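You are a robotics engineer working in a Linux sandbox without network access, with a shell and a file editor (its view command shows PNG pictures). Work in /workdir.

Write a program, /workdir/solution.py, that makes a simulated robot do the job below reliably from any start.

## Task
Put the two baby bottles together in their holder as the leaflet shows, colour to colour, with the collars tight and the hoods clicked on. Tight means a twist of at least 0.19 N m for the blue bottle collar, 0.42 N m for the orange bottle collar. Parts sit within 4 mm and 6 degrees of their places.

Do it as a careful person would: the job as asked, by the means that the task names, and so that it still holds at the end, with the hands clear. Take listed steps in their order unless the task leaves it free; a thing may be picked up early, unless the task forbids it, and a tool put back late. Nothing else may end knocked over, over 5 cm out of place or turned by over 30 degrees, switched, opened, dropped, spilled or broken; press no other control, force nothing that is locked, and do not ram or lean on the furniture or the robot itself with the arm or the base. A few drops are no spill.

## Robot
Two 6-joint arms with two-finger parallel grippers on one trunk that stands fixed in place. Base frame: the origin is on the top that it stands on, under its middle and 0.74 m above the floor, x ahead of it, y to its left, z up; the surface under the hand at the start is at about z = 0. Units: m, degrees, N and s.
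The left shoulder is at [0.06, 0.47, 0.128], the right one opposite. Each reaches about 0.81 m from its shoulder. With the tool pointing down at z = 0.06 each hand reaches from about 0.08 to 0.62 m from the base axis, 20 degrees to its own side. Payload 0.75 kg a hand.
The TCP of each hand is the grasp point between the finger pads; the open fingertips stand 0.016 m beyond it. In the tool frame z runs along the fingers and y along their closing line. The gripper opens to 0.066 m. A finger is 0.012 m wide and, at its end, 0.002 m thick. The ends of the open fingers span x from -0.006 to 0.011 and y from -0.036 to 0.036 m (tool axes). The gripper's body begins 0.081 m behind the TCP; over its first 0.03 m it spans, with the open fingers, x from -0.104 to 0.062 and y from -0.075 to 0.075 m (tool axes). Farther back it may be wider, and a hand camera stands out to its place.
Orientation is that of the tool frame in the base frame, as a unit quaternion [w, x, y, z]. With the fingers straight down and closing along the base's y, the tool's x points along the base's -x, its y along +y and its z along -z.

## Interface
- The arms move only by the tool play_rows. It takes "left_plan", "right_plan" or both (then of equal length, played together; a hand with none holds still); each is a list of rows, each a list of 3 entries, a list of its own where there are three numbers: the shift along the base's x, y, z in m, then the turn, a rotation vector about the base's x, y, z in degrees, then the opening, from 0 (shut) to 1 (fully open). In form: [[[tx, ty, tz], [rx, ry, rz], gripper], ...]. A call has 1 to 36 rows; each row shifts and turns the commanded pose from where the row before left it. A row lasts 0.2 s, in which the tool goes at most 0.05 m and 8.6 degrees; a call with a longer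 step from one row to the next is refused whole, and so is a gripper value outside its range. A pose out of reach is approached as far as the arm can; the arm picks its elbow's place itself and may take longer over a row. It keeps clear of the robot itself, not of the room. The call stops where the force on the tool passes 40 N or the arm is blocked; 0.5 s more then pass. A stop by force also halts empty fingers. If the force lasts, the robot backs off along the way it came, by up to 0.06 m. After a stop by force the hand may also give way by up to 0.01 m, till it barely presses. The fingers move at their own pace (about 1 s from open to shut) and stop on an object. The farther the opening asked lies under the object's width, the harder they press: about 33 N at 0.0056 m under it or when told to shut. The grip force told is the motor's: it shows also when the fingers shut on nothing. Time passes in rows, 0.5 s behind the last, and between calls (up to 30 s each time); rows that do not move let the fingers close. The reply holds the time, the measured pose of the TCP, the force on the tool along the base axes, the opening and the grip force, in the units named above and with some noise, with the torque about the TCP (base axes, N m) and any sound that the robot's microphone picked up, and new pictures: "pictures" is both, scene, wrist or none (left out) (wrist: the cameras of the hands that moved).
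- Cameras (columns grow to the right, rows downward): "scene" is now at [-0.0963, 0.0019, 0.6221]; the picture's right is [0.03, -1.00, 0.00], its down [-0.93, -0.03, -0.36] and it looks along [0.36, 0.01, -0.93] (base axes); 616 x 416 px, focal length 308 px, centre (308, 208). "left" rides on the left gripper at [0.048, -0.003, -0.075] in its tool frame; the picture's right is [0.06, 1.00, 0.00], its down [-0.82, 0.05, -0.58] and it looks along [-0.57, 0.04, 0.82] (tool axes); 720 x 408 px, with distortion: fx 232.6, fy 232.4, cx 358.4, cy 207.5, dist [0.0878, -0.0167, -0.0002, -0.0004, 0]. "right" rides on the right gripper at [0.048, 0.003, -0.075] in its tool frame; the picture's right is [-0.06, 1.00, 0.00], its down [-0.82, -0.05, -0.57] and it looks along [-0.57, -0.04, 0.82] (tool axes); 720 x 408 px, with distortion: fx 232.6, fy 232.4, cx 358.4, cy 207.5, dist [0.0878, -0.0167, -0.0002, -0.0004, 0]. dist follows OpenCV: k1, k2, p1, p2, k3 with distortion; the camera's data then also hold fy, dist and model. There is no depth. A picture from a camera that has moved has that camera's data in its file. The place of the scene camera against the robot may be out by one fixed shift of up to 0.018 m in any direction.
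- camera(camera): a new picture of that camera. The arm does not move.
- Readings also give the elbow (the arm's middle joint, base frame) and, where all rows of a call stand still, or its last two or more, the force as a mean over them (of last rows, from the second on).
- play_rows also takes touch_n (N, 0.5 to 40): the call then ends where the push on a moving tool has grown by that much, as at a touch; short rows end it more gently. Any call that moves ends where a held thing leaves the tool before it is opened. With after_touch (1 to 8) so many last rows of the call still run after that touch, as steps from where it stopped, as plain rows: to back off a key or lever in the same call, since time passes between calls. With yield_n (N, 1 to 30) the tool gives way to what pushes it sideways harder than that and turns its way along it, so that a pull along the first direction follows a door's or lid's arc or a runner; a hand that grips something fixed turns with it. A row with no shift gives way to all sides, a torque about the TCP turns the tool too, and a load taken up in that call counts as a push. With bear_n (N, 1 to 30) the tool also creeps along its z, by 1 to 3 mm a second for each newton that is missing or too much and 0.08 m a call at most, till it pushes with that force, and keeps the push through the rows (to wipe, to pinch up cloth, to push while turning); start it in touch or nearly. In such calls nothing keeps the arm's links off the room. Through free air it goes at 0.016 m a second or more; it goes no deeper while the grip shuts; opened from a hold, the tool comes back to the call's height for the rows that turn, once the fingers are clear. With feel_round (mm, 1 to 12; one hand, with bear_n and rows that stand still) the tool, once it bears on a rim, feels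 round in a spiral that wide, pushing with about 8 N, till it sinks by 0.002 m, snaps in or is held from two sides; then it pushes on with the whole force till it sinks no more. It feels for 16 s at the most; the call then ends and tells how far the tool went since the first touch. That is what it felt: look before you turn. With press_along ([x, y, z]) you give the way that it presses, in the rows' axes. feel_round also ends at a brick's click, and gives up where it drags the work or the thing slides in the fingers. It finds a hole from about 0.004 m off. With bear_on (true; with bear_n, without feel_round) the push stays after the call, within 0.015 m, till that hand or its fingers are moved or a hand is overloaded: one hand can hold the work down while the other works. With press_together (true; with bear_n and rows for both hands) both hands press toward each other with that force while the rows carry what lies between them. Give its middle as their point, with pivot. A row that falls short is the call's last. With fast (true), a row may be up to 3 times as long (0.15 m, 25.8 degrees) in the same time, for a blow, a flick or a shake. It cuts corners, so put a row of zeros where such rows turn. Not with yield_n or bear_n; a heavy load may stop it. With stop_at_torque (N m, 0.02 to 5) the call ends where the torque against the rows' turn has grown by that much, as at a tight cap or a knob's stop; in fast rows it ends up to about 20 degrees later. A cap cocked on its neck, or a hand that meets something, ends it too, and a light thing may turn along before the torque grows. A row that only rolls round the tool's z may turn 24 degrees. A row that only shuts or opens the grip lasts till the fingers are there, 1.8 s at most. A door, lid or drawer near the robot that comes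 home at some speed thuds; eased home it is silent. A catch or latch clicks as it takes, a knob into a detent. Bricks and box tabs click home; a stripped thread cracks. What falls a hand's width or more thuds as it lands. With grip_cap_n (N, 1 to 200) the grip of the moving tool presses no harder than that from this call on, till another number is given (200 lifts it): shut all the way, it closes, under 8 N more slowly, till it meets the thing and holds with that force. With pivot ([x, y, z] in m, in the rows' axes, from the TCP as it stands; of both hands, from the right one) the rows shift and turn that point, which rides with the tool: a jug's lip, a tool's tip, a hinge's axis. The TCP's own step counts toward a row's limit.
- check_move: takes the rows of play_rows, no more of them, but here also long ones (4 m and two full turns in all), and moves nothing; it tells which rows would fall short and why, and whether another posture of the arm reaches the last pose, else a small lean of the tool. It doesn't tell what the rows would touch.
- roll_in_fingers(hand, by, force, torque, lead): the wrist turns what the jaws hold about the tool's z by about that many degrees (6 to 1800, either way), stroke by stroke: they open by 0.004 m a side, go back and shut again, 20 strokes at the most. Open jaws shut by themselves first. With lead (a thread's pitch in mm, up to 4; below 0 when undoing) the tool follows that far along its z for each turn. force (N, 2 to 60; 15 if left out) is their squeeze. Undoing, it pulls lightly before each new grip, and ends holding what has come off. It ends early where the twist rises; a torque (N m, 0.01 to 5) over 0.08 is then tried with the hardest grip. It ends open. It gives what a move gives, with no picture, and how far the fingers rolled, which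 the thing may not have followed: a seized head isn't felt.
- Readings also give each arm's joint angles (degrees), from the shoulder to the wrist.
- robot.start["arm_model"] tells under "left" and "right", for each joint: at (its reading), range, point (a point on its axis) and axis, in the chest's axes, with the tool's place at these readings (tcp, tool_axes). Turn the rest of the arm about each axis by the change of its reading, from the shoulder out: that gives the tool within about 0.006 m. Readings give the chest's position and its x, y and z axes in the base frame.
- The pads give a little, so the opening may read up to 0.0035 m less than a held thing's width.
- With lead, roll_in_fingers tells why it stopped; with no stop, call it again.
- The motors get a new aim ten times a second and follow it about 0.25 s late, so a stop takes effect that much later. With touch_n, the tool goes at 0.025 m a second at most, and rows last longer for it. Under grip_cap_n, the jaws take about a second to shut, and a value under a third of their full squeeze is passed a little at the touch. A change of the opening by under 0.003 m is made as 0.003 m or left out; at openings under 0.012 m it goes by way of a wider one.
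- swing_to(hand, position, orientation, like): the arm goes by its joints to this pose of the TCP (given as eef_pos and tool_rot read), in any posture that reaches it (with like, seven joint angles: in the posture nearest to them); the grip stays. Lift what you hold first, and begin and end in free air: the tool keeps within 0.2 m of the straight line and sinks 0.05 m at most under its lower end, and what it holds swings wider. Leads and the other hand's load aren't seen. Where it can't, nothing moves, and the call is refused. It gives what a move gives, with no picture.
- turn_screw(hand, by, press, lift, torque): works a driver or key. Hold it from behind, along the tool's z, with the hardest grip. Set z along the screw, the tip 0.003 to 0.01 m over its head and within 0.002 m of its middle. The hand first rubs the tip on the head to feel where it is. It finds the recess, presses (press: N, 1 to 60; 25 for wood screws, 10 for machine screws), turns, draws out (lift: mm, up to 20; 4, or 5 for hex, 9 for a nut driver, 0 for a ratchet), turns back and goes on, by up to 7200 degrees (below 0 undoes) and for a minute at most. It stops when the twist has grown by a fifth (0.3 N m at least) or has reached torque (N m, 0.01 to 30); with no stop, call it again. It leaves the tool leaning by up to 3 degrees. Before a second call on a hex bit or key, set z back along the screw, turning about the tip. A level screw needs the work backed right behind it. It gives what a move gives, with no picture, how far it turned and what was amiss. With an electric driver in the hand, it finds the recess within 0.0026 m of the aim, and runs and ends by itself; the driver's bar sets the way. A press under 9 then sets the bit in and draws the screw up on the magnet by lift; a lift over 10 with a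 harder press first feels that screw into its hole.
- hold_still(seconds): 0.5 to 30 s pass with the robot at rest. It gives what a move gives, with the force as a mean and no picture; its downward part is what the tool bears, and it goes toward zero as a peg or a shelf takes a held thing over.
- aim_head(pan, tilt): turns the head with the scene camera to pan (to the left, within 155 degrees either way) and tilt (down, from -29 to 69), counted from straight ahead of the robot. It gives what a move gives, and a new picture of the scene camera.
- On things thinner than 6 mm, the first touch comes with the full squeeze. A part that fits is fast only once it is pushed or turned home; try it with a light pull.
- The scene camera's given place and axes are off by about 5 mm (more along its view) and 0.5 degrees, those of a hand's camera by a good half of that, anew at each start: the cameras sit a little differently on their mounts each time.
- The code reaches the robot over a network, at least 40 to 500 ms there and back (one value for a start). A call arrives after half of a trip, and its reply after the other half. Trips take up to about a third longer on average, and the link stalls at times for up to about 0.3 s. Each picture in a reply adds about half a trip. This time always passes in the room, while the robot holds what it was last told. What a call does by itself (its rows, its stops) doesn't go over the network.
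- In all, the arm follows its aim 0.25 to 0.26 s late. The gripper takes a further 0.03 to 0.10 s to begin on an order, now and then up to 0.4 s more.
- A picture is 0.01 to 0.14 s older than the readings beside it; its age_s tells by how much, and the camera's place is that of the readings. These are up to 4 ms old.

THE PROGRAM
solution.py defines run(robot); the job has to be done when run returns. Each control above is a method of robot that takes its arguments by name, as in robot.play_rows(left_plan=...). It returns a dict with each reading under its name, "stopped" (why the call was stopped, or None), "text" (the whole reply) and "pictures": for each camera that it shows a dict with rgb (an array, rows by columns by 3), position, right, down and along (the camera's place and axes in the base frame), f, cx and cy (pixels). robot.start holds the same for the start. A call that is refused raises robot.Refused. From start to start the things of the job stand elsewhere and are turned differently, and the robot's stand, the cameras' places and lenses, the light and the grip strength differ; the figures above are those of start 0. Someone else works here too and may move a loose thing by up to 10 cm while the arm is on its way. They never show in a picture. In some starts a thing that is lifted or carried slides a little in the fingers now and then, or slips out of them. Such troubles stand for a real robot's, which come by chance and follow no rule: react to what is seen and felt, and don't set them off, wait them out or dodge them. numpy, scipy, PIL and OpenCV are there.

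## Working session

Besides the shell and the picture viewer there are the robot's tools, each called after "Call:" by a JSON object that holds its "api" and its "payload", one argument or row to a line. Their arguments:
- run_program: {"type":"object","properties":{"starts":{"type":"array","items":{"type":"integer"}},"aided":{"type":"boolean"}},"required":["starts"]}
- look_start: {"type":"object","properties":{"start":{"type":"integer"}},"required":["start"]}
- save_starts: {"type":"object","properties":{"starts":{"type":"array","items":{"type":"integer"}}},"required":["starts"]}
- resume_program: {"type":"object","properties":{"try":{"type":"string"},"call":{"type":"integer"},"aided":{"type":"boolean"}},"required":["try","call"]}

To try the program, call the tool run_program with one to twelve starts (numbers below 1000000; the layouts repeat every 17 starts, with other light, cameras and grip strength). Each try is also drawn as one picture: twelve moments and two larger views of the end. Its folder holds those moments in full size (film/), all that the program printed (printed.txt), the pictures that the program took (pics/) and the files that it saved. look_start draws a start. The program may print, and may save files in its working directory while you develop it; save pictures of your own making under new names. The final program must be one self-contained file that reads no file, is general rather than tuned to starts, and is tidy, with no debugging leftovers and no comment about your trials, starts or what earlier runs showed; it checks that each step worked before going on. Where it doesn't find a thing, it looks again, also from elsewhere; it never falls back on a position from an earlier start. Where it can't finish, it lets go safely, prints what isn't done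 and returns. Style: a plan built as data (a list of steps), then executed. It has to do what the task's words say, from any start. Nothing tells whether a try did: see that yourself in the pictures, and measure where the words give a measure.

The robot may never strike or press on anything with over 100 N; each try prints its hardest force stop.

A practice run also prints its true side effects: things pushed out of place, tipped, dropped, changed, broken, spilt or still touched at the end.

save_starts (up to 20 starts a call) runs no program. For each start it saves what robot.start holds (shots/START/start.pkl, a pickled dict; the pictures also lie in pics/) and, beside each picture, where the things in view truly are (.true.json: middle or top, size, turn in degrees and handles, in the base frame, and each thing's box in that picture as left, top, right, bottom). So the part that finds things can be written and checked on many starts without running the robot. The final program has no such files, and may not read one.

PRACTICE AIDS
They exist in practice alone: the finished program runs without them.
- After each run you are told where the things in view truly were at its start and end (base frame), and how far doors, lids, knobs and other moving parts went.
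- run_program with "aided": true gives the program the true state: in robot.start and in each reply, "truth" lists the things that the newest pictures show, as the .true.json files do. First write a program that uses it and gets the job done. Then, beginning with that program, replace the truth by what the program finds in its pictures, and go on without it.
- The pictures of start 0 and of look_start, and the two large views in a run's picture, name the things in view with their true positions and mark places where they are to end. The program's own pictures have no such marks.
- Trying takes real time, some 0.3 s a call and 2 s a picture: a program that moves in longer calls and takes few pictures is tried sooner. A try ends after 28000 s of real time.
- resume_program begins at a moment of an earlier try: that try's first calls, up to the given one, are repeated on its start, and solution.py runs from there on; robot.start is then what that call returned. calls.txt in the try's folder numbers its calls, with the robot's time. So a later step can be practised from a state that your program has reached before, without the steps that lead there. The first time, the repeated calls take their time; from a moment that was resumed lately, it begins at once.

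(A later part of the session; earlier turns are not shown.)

View /workdir/tmp/m.png

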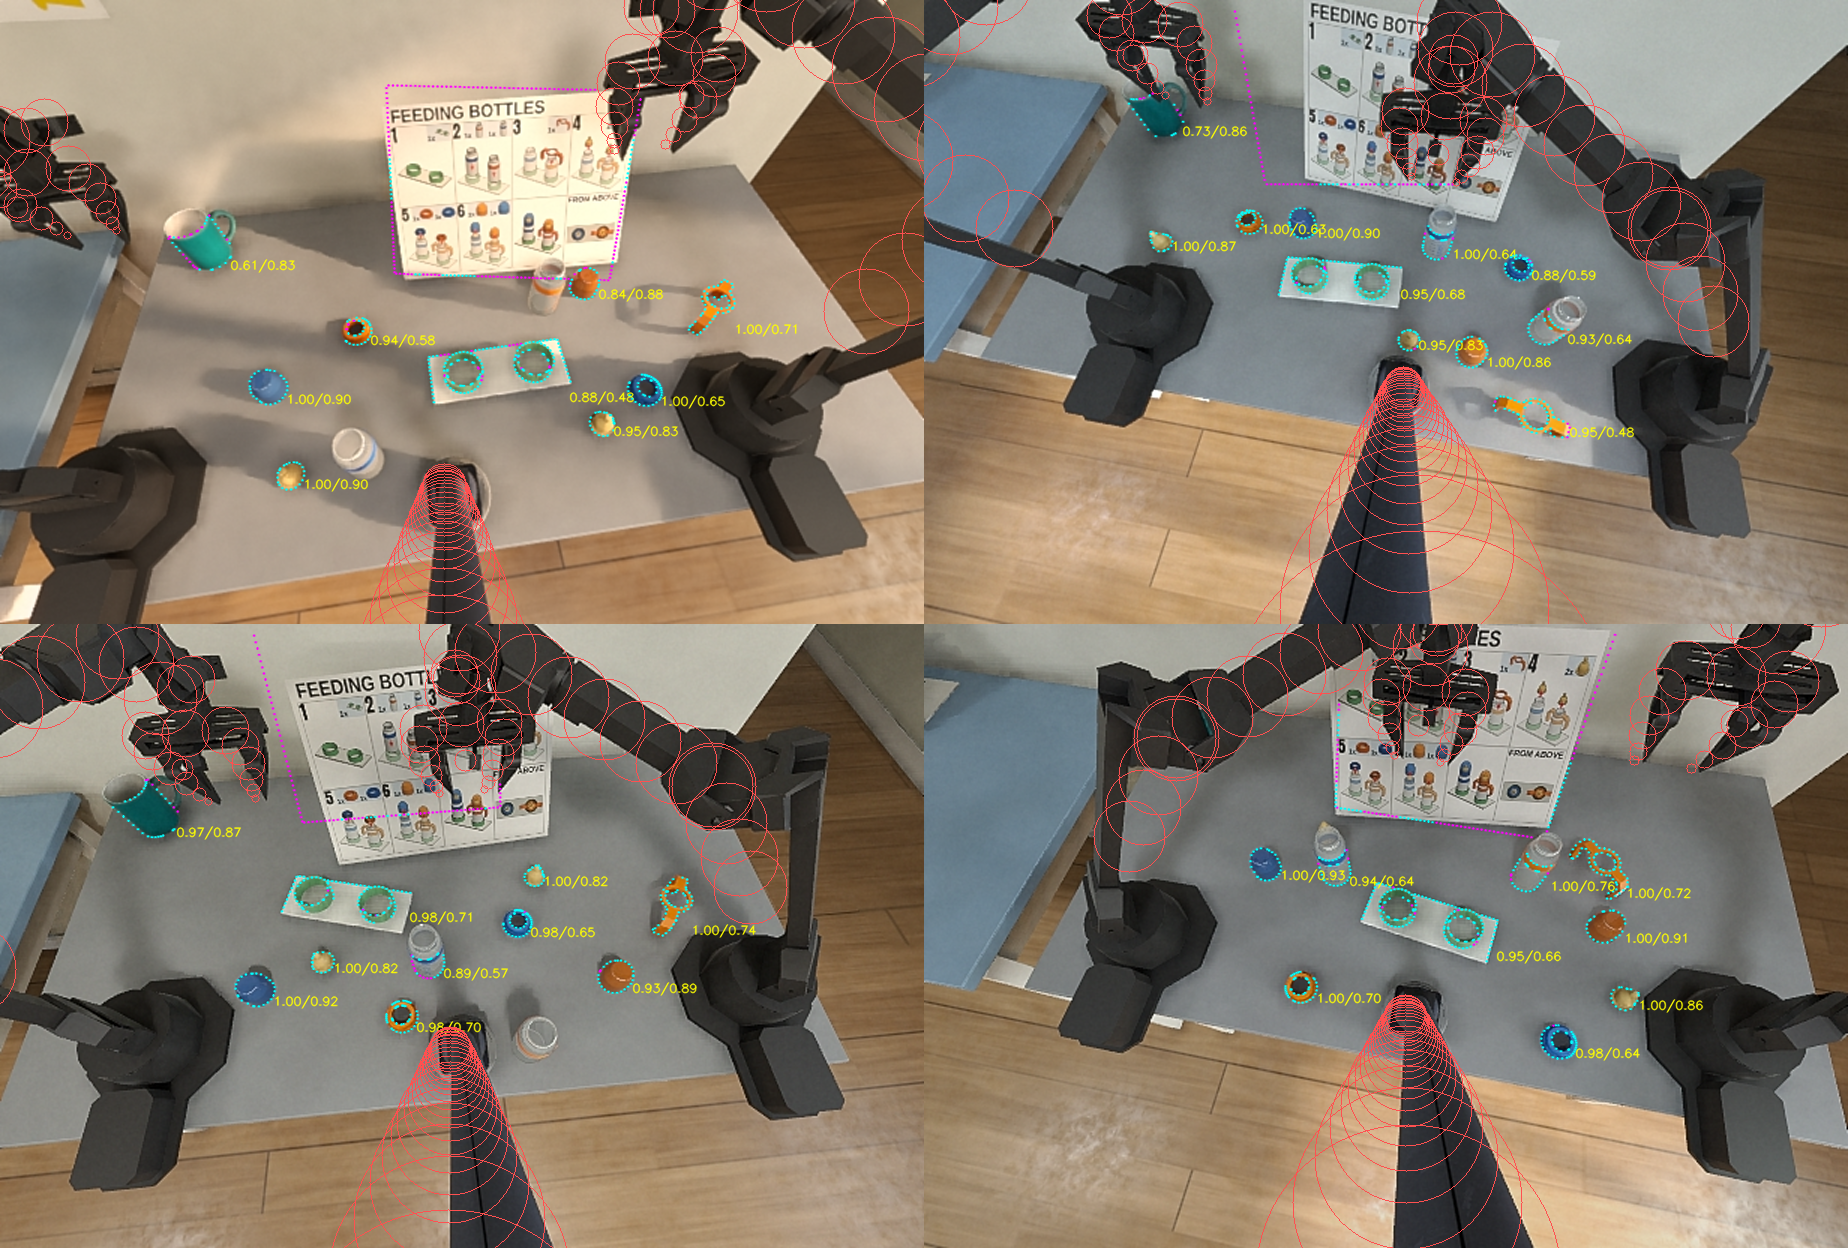

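```bash
cd /workdir; ls -la . src dev; wc -l src/*
```

```text
.:
total 52
drwxr-xr-x  9 agent agent  4096 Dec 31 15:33 .
drwxr-xr-x 22 root  root   4096 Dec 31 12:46 ..
drwxr-xr-x  2 agent agent  4096 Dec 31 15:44 dev
drwxr-xr-x  2 agent agent  4096 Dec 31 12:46 pics
drwxr-xr-x 20 agent agent  4096 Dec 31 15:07 runs
drwxr-xr-x 39 agent agent  4096 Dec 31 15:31 shots
-rw-r--r--  1 agent agent 10381 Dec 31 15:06 solution.py
drwxr-xr-x  2 agent agent  4096 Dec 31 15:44 src
drwxr-xr-x  3 agent agent  4096 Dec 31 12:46 start0
drwxr-xr-x  2 agent agent  4096 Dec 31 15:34 tmp

dev:
total 148
drwxr-xr-x 2 agent agent 4096 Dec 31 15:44 .
drwxr-xr-x 9 agent agent 4096 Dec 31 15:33 ..
-rw-r--r-- 1 agent agent 5156 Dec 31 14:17 arm0.py
-rw-r--r-- 1 agent agent 1487 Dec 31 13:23 ba0.py
-rw-r--r-- 1 agent agent 4229 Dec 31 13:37 ba1.py
-rw-r--r-- 1 agent agent  800 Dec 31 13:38 ba2.py
-rw-r--r-- 1 agent agent 3228 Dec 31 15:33 ba3.py
-rw-r--r-- 1 agent agent 1012 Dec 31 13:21 colors.py
-rw-r--r-- 1 agent agent 2667 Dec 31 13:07 exp1.py
-rw-r--r-- 1 agent agent  930 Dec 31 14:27 exp10.py
-rw-r--r-- 1 agent agent 1183 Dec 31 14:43 exp11.py
-rw-r--r-- 1 agent agent 1954 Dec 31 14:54 exp12.py
-rw-r--r-- 1 agent agent 2039 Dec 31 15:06 exp13.py
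-rw-r--r-- 1 agent agent 1675 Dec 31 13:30 exp2.py
-rw-r--r-- 1 agent agent 1629 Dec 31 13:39 exp3.py
-rw-r--r-- 1 agent agent  877 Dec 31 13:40 exp4.py
-rw-r--r-- 1 agent agent  932 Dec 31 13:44 exp5.py
-rw-r--r-- 1 agent agent  574 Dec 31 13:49 exp6.py
-rw-r--r-- 1 agent agent  541 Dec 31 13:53 exp7.py
-rw-r--r-- 1 agent agent  563 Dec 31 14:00 exp8.py
-rw-r--r-- 1 agent agent  779 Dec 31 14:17 exp9.py
-rw-r--r-- 1 agent agent 1405 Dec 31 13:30 head.py
-rw-r--r-- 1 agent agent 1781 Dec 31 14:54 kin.py
-rw-r--r-- 1 agent agent  100 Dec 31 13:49 lib_off.py
-rw-r--r-- 1 agent agent  944 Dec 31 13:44 lp.py
-rw-r--r-- 1 agent agent  979 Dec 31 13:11 mont.py
-rw-r--r-- 1 agent agent 1631 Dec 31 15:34 par.json
-rw-r--r-- 1 agent agent  185 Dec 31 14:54 qc.py
-rw-r--r-- 1 agent agent 2200 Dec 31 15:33 shapes_par.py
-rw-r--r-- 1 agent agent  471 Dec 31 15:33 t1.py
-rw-r--r-- 1 agent agent 1789 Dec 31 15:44 t2.py
-rw-r--r-- 1 agent agent 1297 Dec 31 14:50 tab.py
-rw-r--r-- 1 agent agent 7510 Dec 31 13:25 vis0.py
-rw-r--r-- 1 agent agent 2798 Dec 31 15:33 vt.py

src:
total 68
drwxr-xr-x 2 agent agent  4096 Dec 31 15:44 .
drwxr-xr-x 9 agent agent  4096 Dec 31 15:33 ..
-rw-r--r-- 1 agent agent  1892 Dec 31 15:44 a_geometry.py
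-rw-r--r-- 1 agent agent  4762 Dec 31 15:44 b_shapes.py
-rw-r--r-- 1 agent agent  2154 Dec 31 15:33 c_belief.py
-rw-r--r-- 1 agent agent 14444 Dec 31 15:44 d_vision.py
-rw-r--r-- 1 agent agent 12600 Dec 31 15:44 e_arm.py
-rw-r--r-- 1 agent agent  9693 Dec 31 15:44 f_room.py
   76 src/a_geometry.py
   94 src/b_shapes.py
   59 src/c_belief.py
  257 src/d_vision.py
  244 src/e_arm.py
  195 src/f_room.py
  925 total
```

```bash
cd /workdir; cat src/a_geometry.py src/b_shapes.py src/c_belief.py
```

```text
"""Puts two baby bottles together in their holder.

The outlines of known shapes are fitted to the pictures. One Kalman filter holds
the poses of all things together with the errors of the joints and the camera
mounts, so every picture also calibrates the arm that took it. PLAN, at the end,
lists the steps. Units: metres, radians and newtons; shapes are given in mm.
"""
import itertools
from dataclasses import dataclass
from functools import cached_property

import cv2
import numpy as np
from scipy.linalg import block_diag
from scipy.spatial import cKDTree
from scipy.spatial.transform import Rotation

MM = 0.001
DEG = np.pi / 180
X, Y, Z = np.eye(3)
inv, norm = np.linalg.inv, np.linalg.norm


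class Trouble(Exception):
    """A step did not work out."""


# ---------------------------------------------------------------- geometry

def turn(vector):
    return cv2.Rodrigues(np.asarray(vector, float))[0]


def turn_vector(rotation):
    return Rotation.from_matrix(rotation).as_rotvec()


def frame(position=(0, 0, 0), rotation=np.eye(3)):
    pose = np.eye(4)
    pose[:3, :3], pose[:3, 3] = rotation, position
    return pose


def apply(pose, points):
    return np.asarray(points) @ pose[:3, :3].T + pose[:3, 3]


def shifted(pose, shift):
    return frame(shift) @ pose


def unit(vectors):
    return vectors / (norm(vectors, axis=-1, keepdims=True) + 1e-20)


def heading(vector):
    return np.arctan2(vector[1], vector[0])


def wrap(angle, period=2 * np.pi):
    return (angle + period / 2) % period - period / 2


def tilt(pose):
    return np.arccos(np.clip(pose[2, 2], -1, 1))


def ramp(value, zero, one):
    return np.clip((value - zero) / (one - zero), 0, 1)


def spread(x, y, z, about_x, about_y, about_z):
    """Standard deviations of a pose, from mm and degrees."""
    return np.array([x * MM, y * MM, z * MM, about_x * DEG, about_y * DEG, about_z * DEG])


# ---------------------------------------------------------------- shapes

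NOTHING, PLAIN, CLEAR, DARK, WHITE, GREEN, TEAL, BLUE, ORANGE, AMBER = range(10)


def turned(profile, paint, x=0, sides=40):
    """Rings of a solid of revolution; the (r, z) profile runs anticlockwise."""
    r, z = np.array(profile, float).T[:, :, None]
    angle = np.arange(sides) * 2 * np.pi / sides
    rings = np.stack([x + r * np.cos(angle), r * np.sin(angle), z + 0 * angle], -1)
    return rings, paint


def bar(sections, paint):
    """Rings of a solid through four-cornered sections, closed at both ends."""
    sections = np.array(sections, float)
    first, last = [np.tile(end.mean(0), (1, 4, 1)) for end in sections[[0, -1]]]
    return np.concatenate([first, sections, last]), paint


def strap(sections, half_width, paint, way=1):
    """A bar of even width in y; each section is (outer x, outer z, inner x, inner z)."""
    w = half_width
    corners = [[(a, -w, b), (c, -w, d), (c, w, d), (a, w, b)] for a, b, c, d in sections]
    return bar(np.array(corners) * (way, way, 1), paint)


class Shape:
    """Closed, painted surfaces of four-sided faces."""

    def __init__(self, *solids):
        self.solids = solids
        points, faces, across, paints = [], [], [], []
        for rings, paint in solids:
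            at = sum(map(len, points)) + np.arange(rings[..., 0].size).reshape(rings.shape[:2])
            beside, above = np.roll(at, -1, 1), np.roll(at, -1, 0)
            points.append(rings.reshape(-1, 3) * MM)
            faces.append(np.stack([at, beside, np.roll(above, -1, 1), above], -1).reshape(-1, 4))
            across.append(np.stack([np.roll(at, 1, 0), beside, above, np.roll(at, 1, 1)], -1).reshape(-1, 4))
            paints.append(np.broadcast_to(paint, at.T.shape).T.ravel())
        self.points, self.faces, self.across, self.paints = map(np.concatenate, (points, faces, across, paints))
        corners = self.points[self.faces]
        self.normals = unit(np.cross(corners[:, 2] - corners[:, 0], corners[:, 3] - corners[:, 1]))
        self.colour = self.paints.max()
        self.coloured = self.points[np.unique(self.faces[self.paints == self.colour])]
        self.middle = (self.points.min(0) + self.points.max(0)) / 2
        self.radius = norm(self.points - self.middle, axis=1).max()

    @cached_property
    def cloud(self):
        """Points all over the surface."""
        cloud = []
        for a, b, c, d in self.points[self.faces]:
            across, along = [int(norm(side) / (8 * MM)) + 2 for side in (b - a, d - a)]
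            cloud.append(np.linspace(np.linspace(a, b, across), np.linspace(d, c, across), along).reshape(-1, 3))
        cloud = np.concatenate(cloud)
        return cloud[np.unique(np.round(cloud / (4 * MM)), axis=0, return_index=True)[1]]

    def squashed(self, share):
        return Shape(*[(rings * (1, share, 1), paint) for rings, paint in self.solids])


def bottle_shape(colour):
    profile = [(0, 0), (26.9, 0), (26.9, 69.9), (26.9, 86.3), (26.9, 91), (19, 99), (19, 115), (0, 115)]
    return Shape(turned(profile, [PLAIN, CLEAR, colour] + [PLAIN] * 5))


def collar_shape(colour):
    profile = [(20, 0), (25.1, 0), (25.1, 10.8), (21.1, 10.8), (21.1, 16.9), (15.4, 16.9), (15.4, 13.5), (20, 13.5)]
    return Shape(turned(profile, [colour] * 5 + [PLAIN] * 3))


def hood_shape(colour):
    return Shape(turned([(0, 0), (24.7, 0), (24.7, 25.2), (20.5, 36), (18.4, 42), (15, 44), (0, 44)], colour))


def finger_shape(side):
    sections = [(26, -33, 5, 36, -80), (22, -23, 5, 28, -50), (16.7, -15, 3.5, 16.4, -25), (8.4, -1.5, 0.05, 1.9, 16)]
    corners = [[(x, side * y, z) for x, y in ((near, gap), (near, gap + thick), (far, gap + thick), (far, gap))][::side]
               for near, far, gap, thick, z in sections]
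    return Shape(bar(corners, [PLAIN] * 3 + [DARK, DARK, PLAIN]))


HANDLE = [(24, 49.9, 24, 44.1), (45.9, 49.9, 43.2, 44.1), (57, 37.4, 50.2, 35.9), (56.5, 8.7, 50.3, 9.7), (51.4, 0, 45.2, 2)]
RING_SHAPE = Shape(turned([(20.4, 44.1), (25.9, 44.1), (25.9, 49.9), (20.4, 49.9)], ORANGE),
                   *[strap(HANDLE, 8.7, ORANGE, way) for way in (1, -1)])
TEAT_SHAPE = Shape(turned([(0, 0), (13.6, 0), (13.6, 5.1), (19, 5.1), (19, 6.7), (15, 6.7), (15.7, 12), (13, 23),
                           (7.5, 27.8), (5, 30), (5.8, 37.4), (4, 41.1), (0, 41.1)], AMBER))
HOLDER_SHAPE = Shape(strap([(-114.6, 5, -114.6, 0), (114.6, 5, 114.6, 0)], 42.1, [[PLAIN]] * 3 + [[WHITE]]),
                     *[turned([(28.5, 5), (31.7, 5), (31.7, 28.6), (28.5, 28.6)], GREEN, x) for x in (-60, 60)])
MUG_SHAPE = Shape(turned([(0, 0), (40, 0), (40, 96), (0, 96)], [TEAL, TEAL, PLAIN, PLAIN]))
LEAFLET_SHAPE = Shape(strap([(0, 2, 2, 0), (191, 265, 193, 263)], 210, WHITE))


# ---------------------------------------------------------------- estimated poses

class Belief:
    """Mean and covariance of everything that is estimated."""

    def __init__(self):
        self.mean, self.cov = np.zeros(0), np.zeros((0, 0))

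    def add(self, sigma):
        self.mean = np.r_[self.mean, np.zeros(len(sigma))]
        self.cov = block_diag(self.cov, np.diag(np.square(sigma)))
        return slice(len(self.mean) - len(sigma), len(self.mean))

    def fade(self, at, keep, sigma):
        """Keeps that share of an estimate and adds independent uncertainty."""
        keep = np.broadcast_to(keep, len(sigma))
        self.mean[at] *= keep
        self.cov[at] *= keep[:, None]
        self.cov[:, at] *= keep
        self.cov[at, at] += np.diag(np.square(sigma))


class Body:
    """A rigid thing with an uncertain pose on its parent; no parent means the table."""

    def __init__(self, belief, name, shape=None):
        self.belief, self.name, self.shape = belief, name, shape
        self.at = belief.add(np.zeros(6))
        self.parent, self.base = None, frame()
        self.known = False

    def attach(self, parent, local, sigma):
        self.parent, self.base, self.known = parent, local, True
        self.belief.fade(self.at, 0, sigma)

    def loosen(self, sigma):
        self.belief.fade(self.at, 1, sigma)

    def local(self):
        error = self.belief.mean[self.at]
        return frame(self.base[:3, 3] + error[:3], turn(error[3:]) @ self.base[:3, :3])

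    def pose(self):
        return self.parent.pose() @ self.local() if self.parent else self.local()

    def place(self):
        return self.pose()[:3, 3]

    def twists(self):
        """How the body moves (velocity at the origin, spin) with each estimated number."""
        if self.parent:
            outer, twists = self.parent.pose(), self.parent.twists()
        else:
            outer, twists = frame(), np.zeros((6, len(self.belief.mean)))
        axes, origin = outer[:3, :3], apply(outer, self.local()[:3, 3])
        twists[:, self.at] = np.block([[axes, np.cross(origin, axes.T).T], [np.zeros((3, 3)), axes]])
        return twists
```

```bash
cd /workdir; cat src/d_vision.py
```

```text
# ---------------------------------------------------------------- vision

def sample(image, pixels):
    pixels = pixels.astype(np.float32)
    return cv2.remap(image, pixels[..., 0], pixels[..., 1], cv2.INTER_LINEAR)


class Picture:
    """A white-balanced picture with its lens, and how much each pixel is like each paint."""

    def __init__(self, data, camera, blinds):
        self.camera, self.blinds = camera, blinds
        self.focal = np.array([data['f'], data.get('fy', data['f'])])
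        self.centre = np.array([data['cx'], data['cy']]) - 0.5
        self.distortion = np.array(data.get('dist', np.zeros(5)), float)
        rgb = np.asarray(data['rgb'], np.float32)
        self.size = np.array(rgb.shape[1::-1])
        some = rgb[::4, ::4].reshape(-1, 3)
        grey = some[(some.mean(1) > 70) & (np.ptp(some, axis=1) < 0.25 * some.max(1))]
        grey = grey if len(grey) else np.full((1, 3), 128, np.float32)
        rgb = rgb / np.median(grey / grey.mean(1, keepdims=True), 0)
        self.channels = cv2.cvtColor(rgb, cv2.COLOR_RGB2YCrCb) * np.float32([1, 2, 2])
        hue, sat, value = cv2.split(cv2.cvtColor(cv2.GaussianBlur(rgb, (0, 0), 0.7), cv2.COLOR_RGB2HSV))
        table = float(np.percentile(grey.mean(1), 35))
        tinted = ramp(sat * value, 6, 14)
        warm = ramp(abs(hue - 32), 27, 20) * tinted
        yellow = ramp(hue - 16 * sat, 19, 24)
        self.like = {
            DARK: ramp(value, 0.8 * table, 0.65 * table),
            WHITE: ramp(value, 1.12 * table, 1.3 * table) * ramp(sat, 0.25, 0.17),
            GREEN: ramp(abs(hue - 122), 45, 30) * ramp(sat, 0.08, 0.18) * tinted,
            TEAL: ramp(abs(hue - 178), 22, 14) * ramp(sat, 0.3, 0.5) * tinted,
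            BLUE: ramp(abs(hue - 216), 26, 18) * ramp(sat, 0.17, 0.36) * tinted,
            ORANGE: warm * (1 - yellow) * ramp(sat, 0.3, 0.55),
            AMBER: warm * yellow * ramp(sat, 0.17, 0.32),
        }

    def project(self, points):
        flat = points[..., :2] / np.maximum(points[..., 2:], 1e-4)
        r2 = np.minimum((flat ** 2).sum(-1, keepdims=True), 4.5)
        k1, k2, p1, p2 = self.distortion[:4]
        bent = flat * (1 + k1 * r2 + k2 * r2 ** 2 + 2 * flat @ [[p2], [p1]]) + r2 * [p2, p1]
        return bent * self.focal + self.centre

    def rays(self, pixels):
        flat = ((np.asarray(pixels, float) - self.centre) / self.focal).reshape(-1, 1, 2)
        flat = cv2.undistortPoints(flat, np.eye(3), self.distortion).reshape(-1, 2)
        return unit(np.c_[flat, np.ones(len(flat))])

    def contains(self, pixels, margin=0):
        return ((pixels >= margin) & (pixels <= self.size - 1 - margin)).all(-1)

    def find_edges(self, pixels, normals, paints, reach):
        """How far out along each normal the paint ends; nan where no edge shows."""
        steps = np.arange(-reach - 3, reach + 3.1, 0.5)
        lines = pixels[:, None] + normals[:, None] * steps[:, None]
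        values = sample(self.channels, lines)
        at, rows = np.arange(6, len(steps) - 6), np.arange(len(pixels))
        contrast = unit(values[:, at - 5] - values[:, at + 5])
        contrast[paints == WHITE], contrast[paints == DARK] = X, -X
        strength = ((values[:, at - 2] - values[:, at + 2]) * contrast).sum(2)
        for paint in set(paints) & set(self.like):
            like = sample(self.like[paint], lines[paints == paint])
            beyond = like[:, at + 6] if paint > WHITE else 0
            strength[paints == paint] *= ramp(np.maximum(like[:, at - 3], like[:, at - 5]) - beyond, 0.1, 0.5)
        best = (strength * np.exp(-0.5 * (steps[at] / reach) ** 2)).argmax(1)
        across = values[rows[:, None], at[best, None] + np.arange(-4, 5)]
        fall = np.maximum(-np.diff((across * contrast[rows, best, None]).sum(2)), 0) ** 2
        offset = steps[at[best]] + fall @ np.arange(-1.75, 2, 0.5) / (fall.sum(1) + 1e-6)
        return np.where((strength[rows, best] > 9) & (best > 0) & (best < len(at) - 1), offset, np.nan)


class Sight:
    """A body as a camera would see it at the present estimate."""

    def __init__(self, body, to_camera):
        self.shape = shape = body.shape
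        self.pose = to_camera @ body.pose()
        self.middle = apply(self.pose, shape.middle)
        corners, normals = apply(self.pose, shape.points)[shape.faces], shape.normals @ self.pose[:3, :3].T
        levels = (normals * corners[:, 0]).sum(1)
        self.front = levels < -1e-9
        self.facing = -levels / norm(corners.mean(1), axis=1)
        corners, self.normals, self.levels = corners[self.front], normals[self.front], levels[self.front]
        self.walls = np.cross(np.roll(corners, -1, 1), corners).transpose(1, 2, 0).astype(np.float32)

    def cast(self, rays):
        """Distance and paint of the first face that each ray meets."""
        depth, paint = np.full(len(rays), np.inf), np.full(len(rays), NOTHING)
        near = np.flatnonzero(norm(np.cross(rays, self.middle), axis=1) < self.shape.radius)
        ray, face = np.nonzero((rays[near].astype(np.float32) @ self.walls >= 0).all(0))
        distance = self.levels[face] / np.minimum((rays[near[ray]] * self.normals[face]).sum(1), -1e-12)
        order = np.argsort(-distance)
        depth[near[ray[order]]] = distance[order]
        paint[near[ray[order]]] = self.shape.paints[self.front][face[order]]
        return depth, paint


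class View:
    """What a picture should show, and its comparison with what it does show."""

    def __init__(self, picture, bodies):
        self.picture = picture
        self.to_camera = inv(picture.camera.pose())
        self.sights = {body: Sight(body, self.to_camera) for body in bodies}

    def cast_others(self, body, rays):
        depth, paint = np.full(len(rays), np.inf), np.full(len(rays), NOTHING)
        for other, sight in self.sights.items():
            if other is not body:
                distance, met = sight.cast(rays)
                depth, paint = np.minimum(depth, distance), np.where(distance < depth, met, paint)
        centres, radii = apply(self.to_camera, self.picture.blinds[:, :3]), self.picture.blinds[:, 3]
        along = rays @ centres.T
        met = (along > 0) & ((centres ** 2).sum(1) - along ** 2 < radii ** 2)
        distance = np.where(met, along, np.inf).min(1, initial=np.inf)
        return np.minimum(depth, distance), np.where(distance < depth, PLAIN, paint)

    def match(self, body, doubt):
        """Slides the body's coloured patch over the picture, within a covariance in pixels.

        Gives the best overlap, its shift and the patch's middle on the body, or None
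        where too little of the body is in view.
        """
        picture, colour, sight = self.picture, body.shape.colour, Sight(body, self.to_camera)
        points = apply(sight.pose, body.shape.coloured)
        pixels = picture.project(points[unit(points)[:, 2] > 0.4])
        if not picture.contains(pixels).any():
            return None
        low, high = np.maximum(pixels.min(0), 0), np.minimum(pixels.max(0), picture.size)
        step = max(1.0, np.sqrt(np.prod(high - low)) / 60)

        def grid(border):
            counts = np.ceil((high - low) / step).astype(int)
            return low + step * np.stack(np.meshgrid(*[np.arange(-border, n + border + 1) for n in counts]), -1)

        window = grid(5)
        rays = picture.rays(window)
        (depth, paint), (other_depth, other_paint) = sight.cast(rays), self.cast_others(body, rays)
        inside = picture.contains(window).ravel()
        own = (paint == colour) & (depth < other_depth) & inside
        around = (paint != colour) & (other_paint != colour) & inside
        if own.sum() * step ** 2 < 20 or own.sum() < 0.15 * (paint == colour).sum():
            return None
        border = int(min(3.5 * np.sqrt(np.diag(doubt).max()), 70) / step) + 1
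        like = sample(picture.like[colour], grid(5 + border))
        hit, stray = [cv2.matchTemplate(like, mask.reshape(window.shape[:2]).astype(np.float32), cv2.TM_CCORR)
                      for mask in (own, around)]
        overlap = (hit / (own.sum() + stray)).ravel()
        shifts = step * np.stack(np.meshgrid(*[np.arange(-border, border + 1)] * 2), -1).reshape(-1, 2)
        best = np.argmax(overlap - 0.01 * (shifts @ inv(doubt) * shifts).sum(1))
        return overlap[best], shifts[best], apply(inv(sight.pose), (rays[own] * depth[own, None]).mean(0))

    def outline(self, body):
        """Points on the body where a paint should visibly end, their outward normals and paints."""
        picture, sight, shape = self.picture, self.sights[body], body.shape
        paints, beyond = shape.paints[:, None], shape.paints[shape.across]
        ends = ~sight.front[shape.across] | (beyond < paints) & (paints > WHITE)
        ends &= (beyond != CLEAR) | (paints == CLEAR) | (sight.facing[:, None] > 0.4)
        face, side = np.nonzero(ends & sight.front[:, None] & (paints > PLAIN))
        first, second = shape.faces[face, side], shape.faces[face, (side + 1) % 4]
        start, end = shape.points[first], shape.points[second]
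        span = norm(unit(apply(sight.pose, end)) - unit(apply(sight.pose, start)), axis=1) * picture.focal[0]
        marks = np.arange(1, span.sum(), 2.5)
        edge = np.searchsorted(np.cumsum(span), marks)
        share = (1 - (np.cumsum(span)[edge] - marks) / span[edge])[:, None]
        points, paints = start[edge] + share * (end - start)[edge], shape.paints[face[edge]]
        seen = apply(sight.pose, points)
        pixels = picture.project(seen)
        along = unit(picture.project(apply(sight.pose, points + 0.01 * (end - start)[edge])) - pixels)
        normals = along[:, ::-1] * [-1, 1]
        keep = np.flatnonzero(picture.contains(pixels, 6) & (unit(seen)[:, 2] > 0.5))
        for offset in (0.4, 3, -1):
            if len(keep):
                rays = picture.rays(pixels[keep] + offset * normals[keep])
                (depth, paint), (other_depth, other_paint) = sight.cast(rays), self.cast_others(body, rays)
                same = np.where(depth < other_depth, paint, other_paint) == paints[keep]
                if offset > 0:
                    slack = np.where(paint == PLAIN, 12 * MM, 4 * MM)
                    keep = keep[~same & (np.minimum(depth + slack, other_depth + MM) > norm(seen[keep], axis=1))]
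                else:
                    keep = keep[same & (depth < other_depth)]
        self.last = first[edge[keep]], second[edge[keep]], share[keep]  # DEV
        return points[keep], normals[keep], paints[keep]


def pixel_rates(picture, body, points):
    """Where points on a body show, and how their pixels move with a twist of the body."""
    camera, places = picture.camera.pose(), apply(body.pose(), points)
    seen = apply(inv(camera), places)
    pixels = picture.project(seen)
    rates = np.stack([picture.project(seen + 1e-6 * axis) - pixels for axis in camera[:3, :3]], -1) / 1e-6
    return pixels, np.concatenate([rates, np.cross(places[..., None, :], rates)], -1)


def fit_patches(belief, picture, bodies):
    """Rough fit by coloured patches; moves the mean only. Gives each visible body's overlap."""
    cov, overlaps, view = belief.cov, {}, View(picture, bodies)
    coloured = [body for body in bodies if body.shape.colour > WHITE]
    for body in sorted(coloured, key=lambda b: norm(view.sights[b].middle) / b.shape.radius):
        twists = body.twists() - picture.camera.twists()
        rates = pixel_rates(picture, body, body.shape.coloured.mean(0))[1] @ twists
        match = view.match(body, rates @ cov @ rates.T + 4 * np.eye(2))
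        if match:
            overlaps[body], shift, middle = match
            if overlaps[body] > 0.4:
                rates = pixel_rates(picture, body, middle)[1] @ twists
                gain = cov @ rates.T @ inv(rates @ cov @ rates.T + (1.5 + 0.1 * norm(shift)) ** 2 * np.eye(2))
                belief.mean = belief.mean + gain @ shift
                cov, view = cov - gain @ rates @ cov, View(picture, bodies)
    return overlaps


def edge_terms(picture, body, outline, reach):
    """Normal equations for a twist of the body from its edges, and the share of them that fit."""
    points, normals, paints = outline
    pixels, rates = pixel_rates(picture, body, points)
    offsets = picture.find_edges(pixels, normals, paints, reach)
    found, offsets = np.isfinite(offsets), np.nan_to_num(offsets)
    distance = norm(apply(body.pose(), points) - picture.camera.place(), axis=1)
    sigma = np.hypot(0.45, 0.15 * MM * picture.focal[0] / distance)
    weights = found / (1 + (offsets / (sigma * reach / 2)) ** 2) ** 2 / sigma ** 2
    weights *= np.where(paints == CLEAR, 0.3, 1) * min(0.5, 25 / len(points))
    rows = np.c_[np.einsum('ni,nij->nj', normals, rates), offsets, sigma]
    sums = rows.T @ (rows * weights[:, None])
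    sums -= np.outer(sums[7], sums[7]) / (sums[7, 7] + 2)  # all edges may lie a little in or out
    return sums[:6, :6], sums[:6, 6], (found & (abs(offsets) < 2.5 * sigma))[paints > CLEAR].mean()


def observe(belief, picture, bodies, also=()):
    """Updates the belief by a picture. Gives, for each body in view, how well it fits (0 to 1)."""
    prior = belief.mean.copy()
    overlaps = fit_patches(belief, picture, bodies)
    fits = dict.fromkeys(overlaps, 0.0)
    used = [body for body in overlaps if overlaps[body] > 0.1] + list(also)
    for reaches in [(24, 16, 10)] * bool(also) + [(7, 5), (4, 3), (3, 2, 2)]:
        view = View(picture, bodies)
        outlines = {body: view.outline(body) for body in used}
        for body in used:
            if (outlines[body][2] > CLEAR).sum() < 8:
                del outlines[body]
                fits.pop(body, None)
        for reach in reaches:
            information, pull = np.zeros_like(belief.cov), np.zeros_like(prior)
            for body, outline in outlines.items():
                matrix, vector, fits[body] = edge_terms(picture, body, outline, reach)
                if reach > 2 or fits[body] > 0.35:
                    twists = body.twists() - picture.camera.twists()
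                    information += twists.T @ matrix @ twists
                    pull += twists.T @ vector
            cov = np.linalg.solve(np.eye(len(prior)) + belief.cov @ information, belief.cov)
            belief.mean = prior + cov @ (pull + information @ (belief.mean - prior))
    belief.cov = (cov + cov.T) / 2
    picture.overlaps = overlaps  # DEV
    return fits
```

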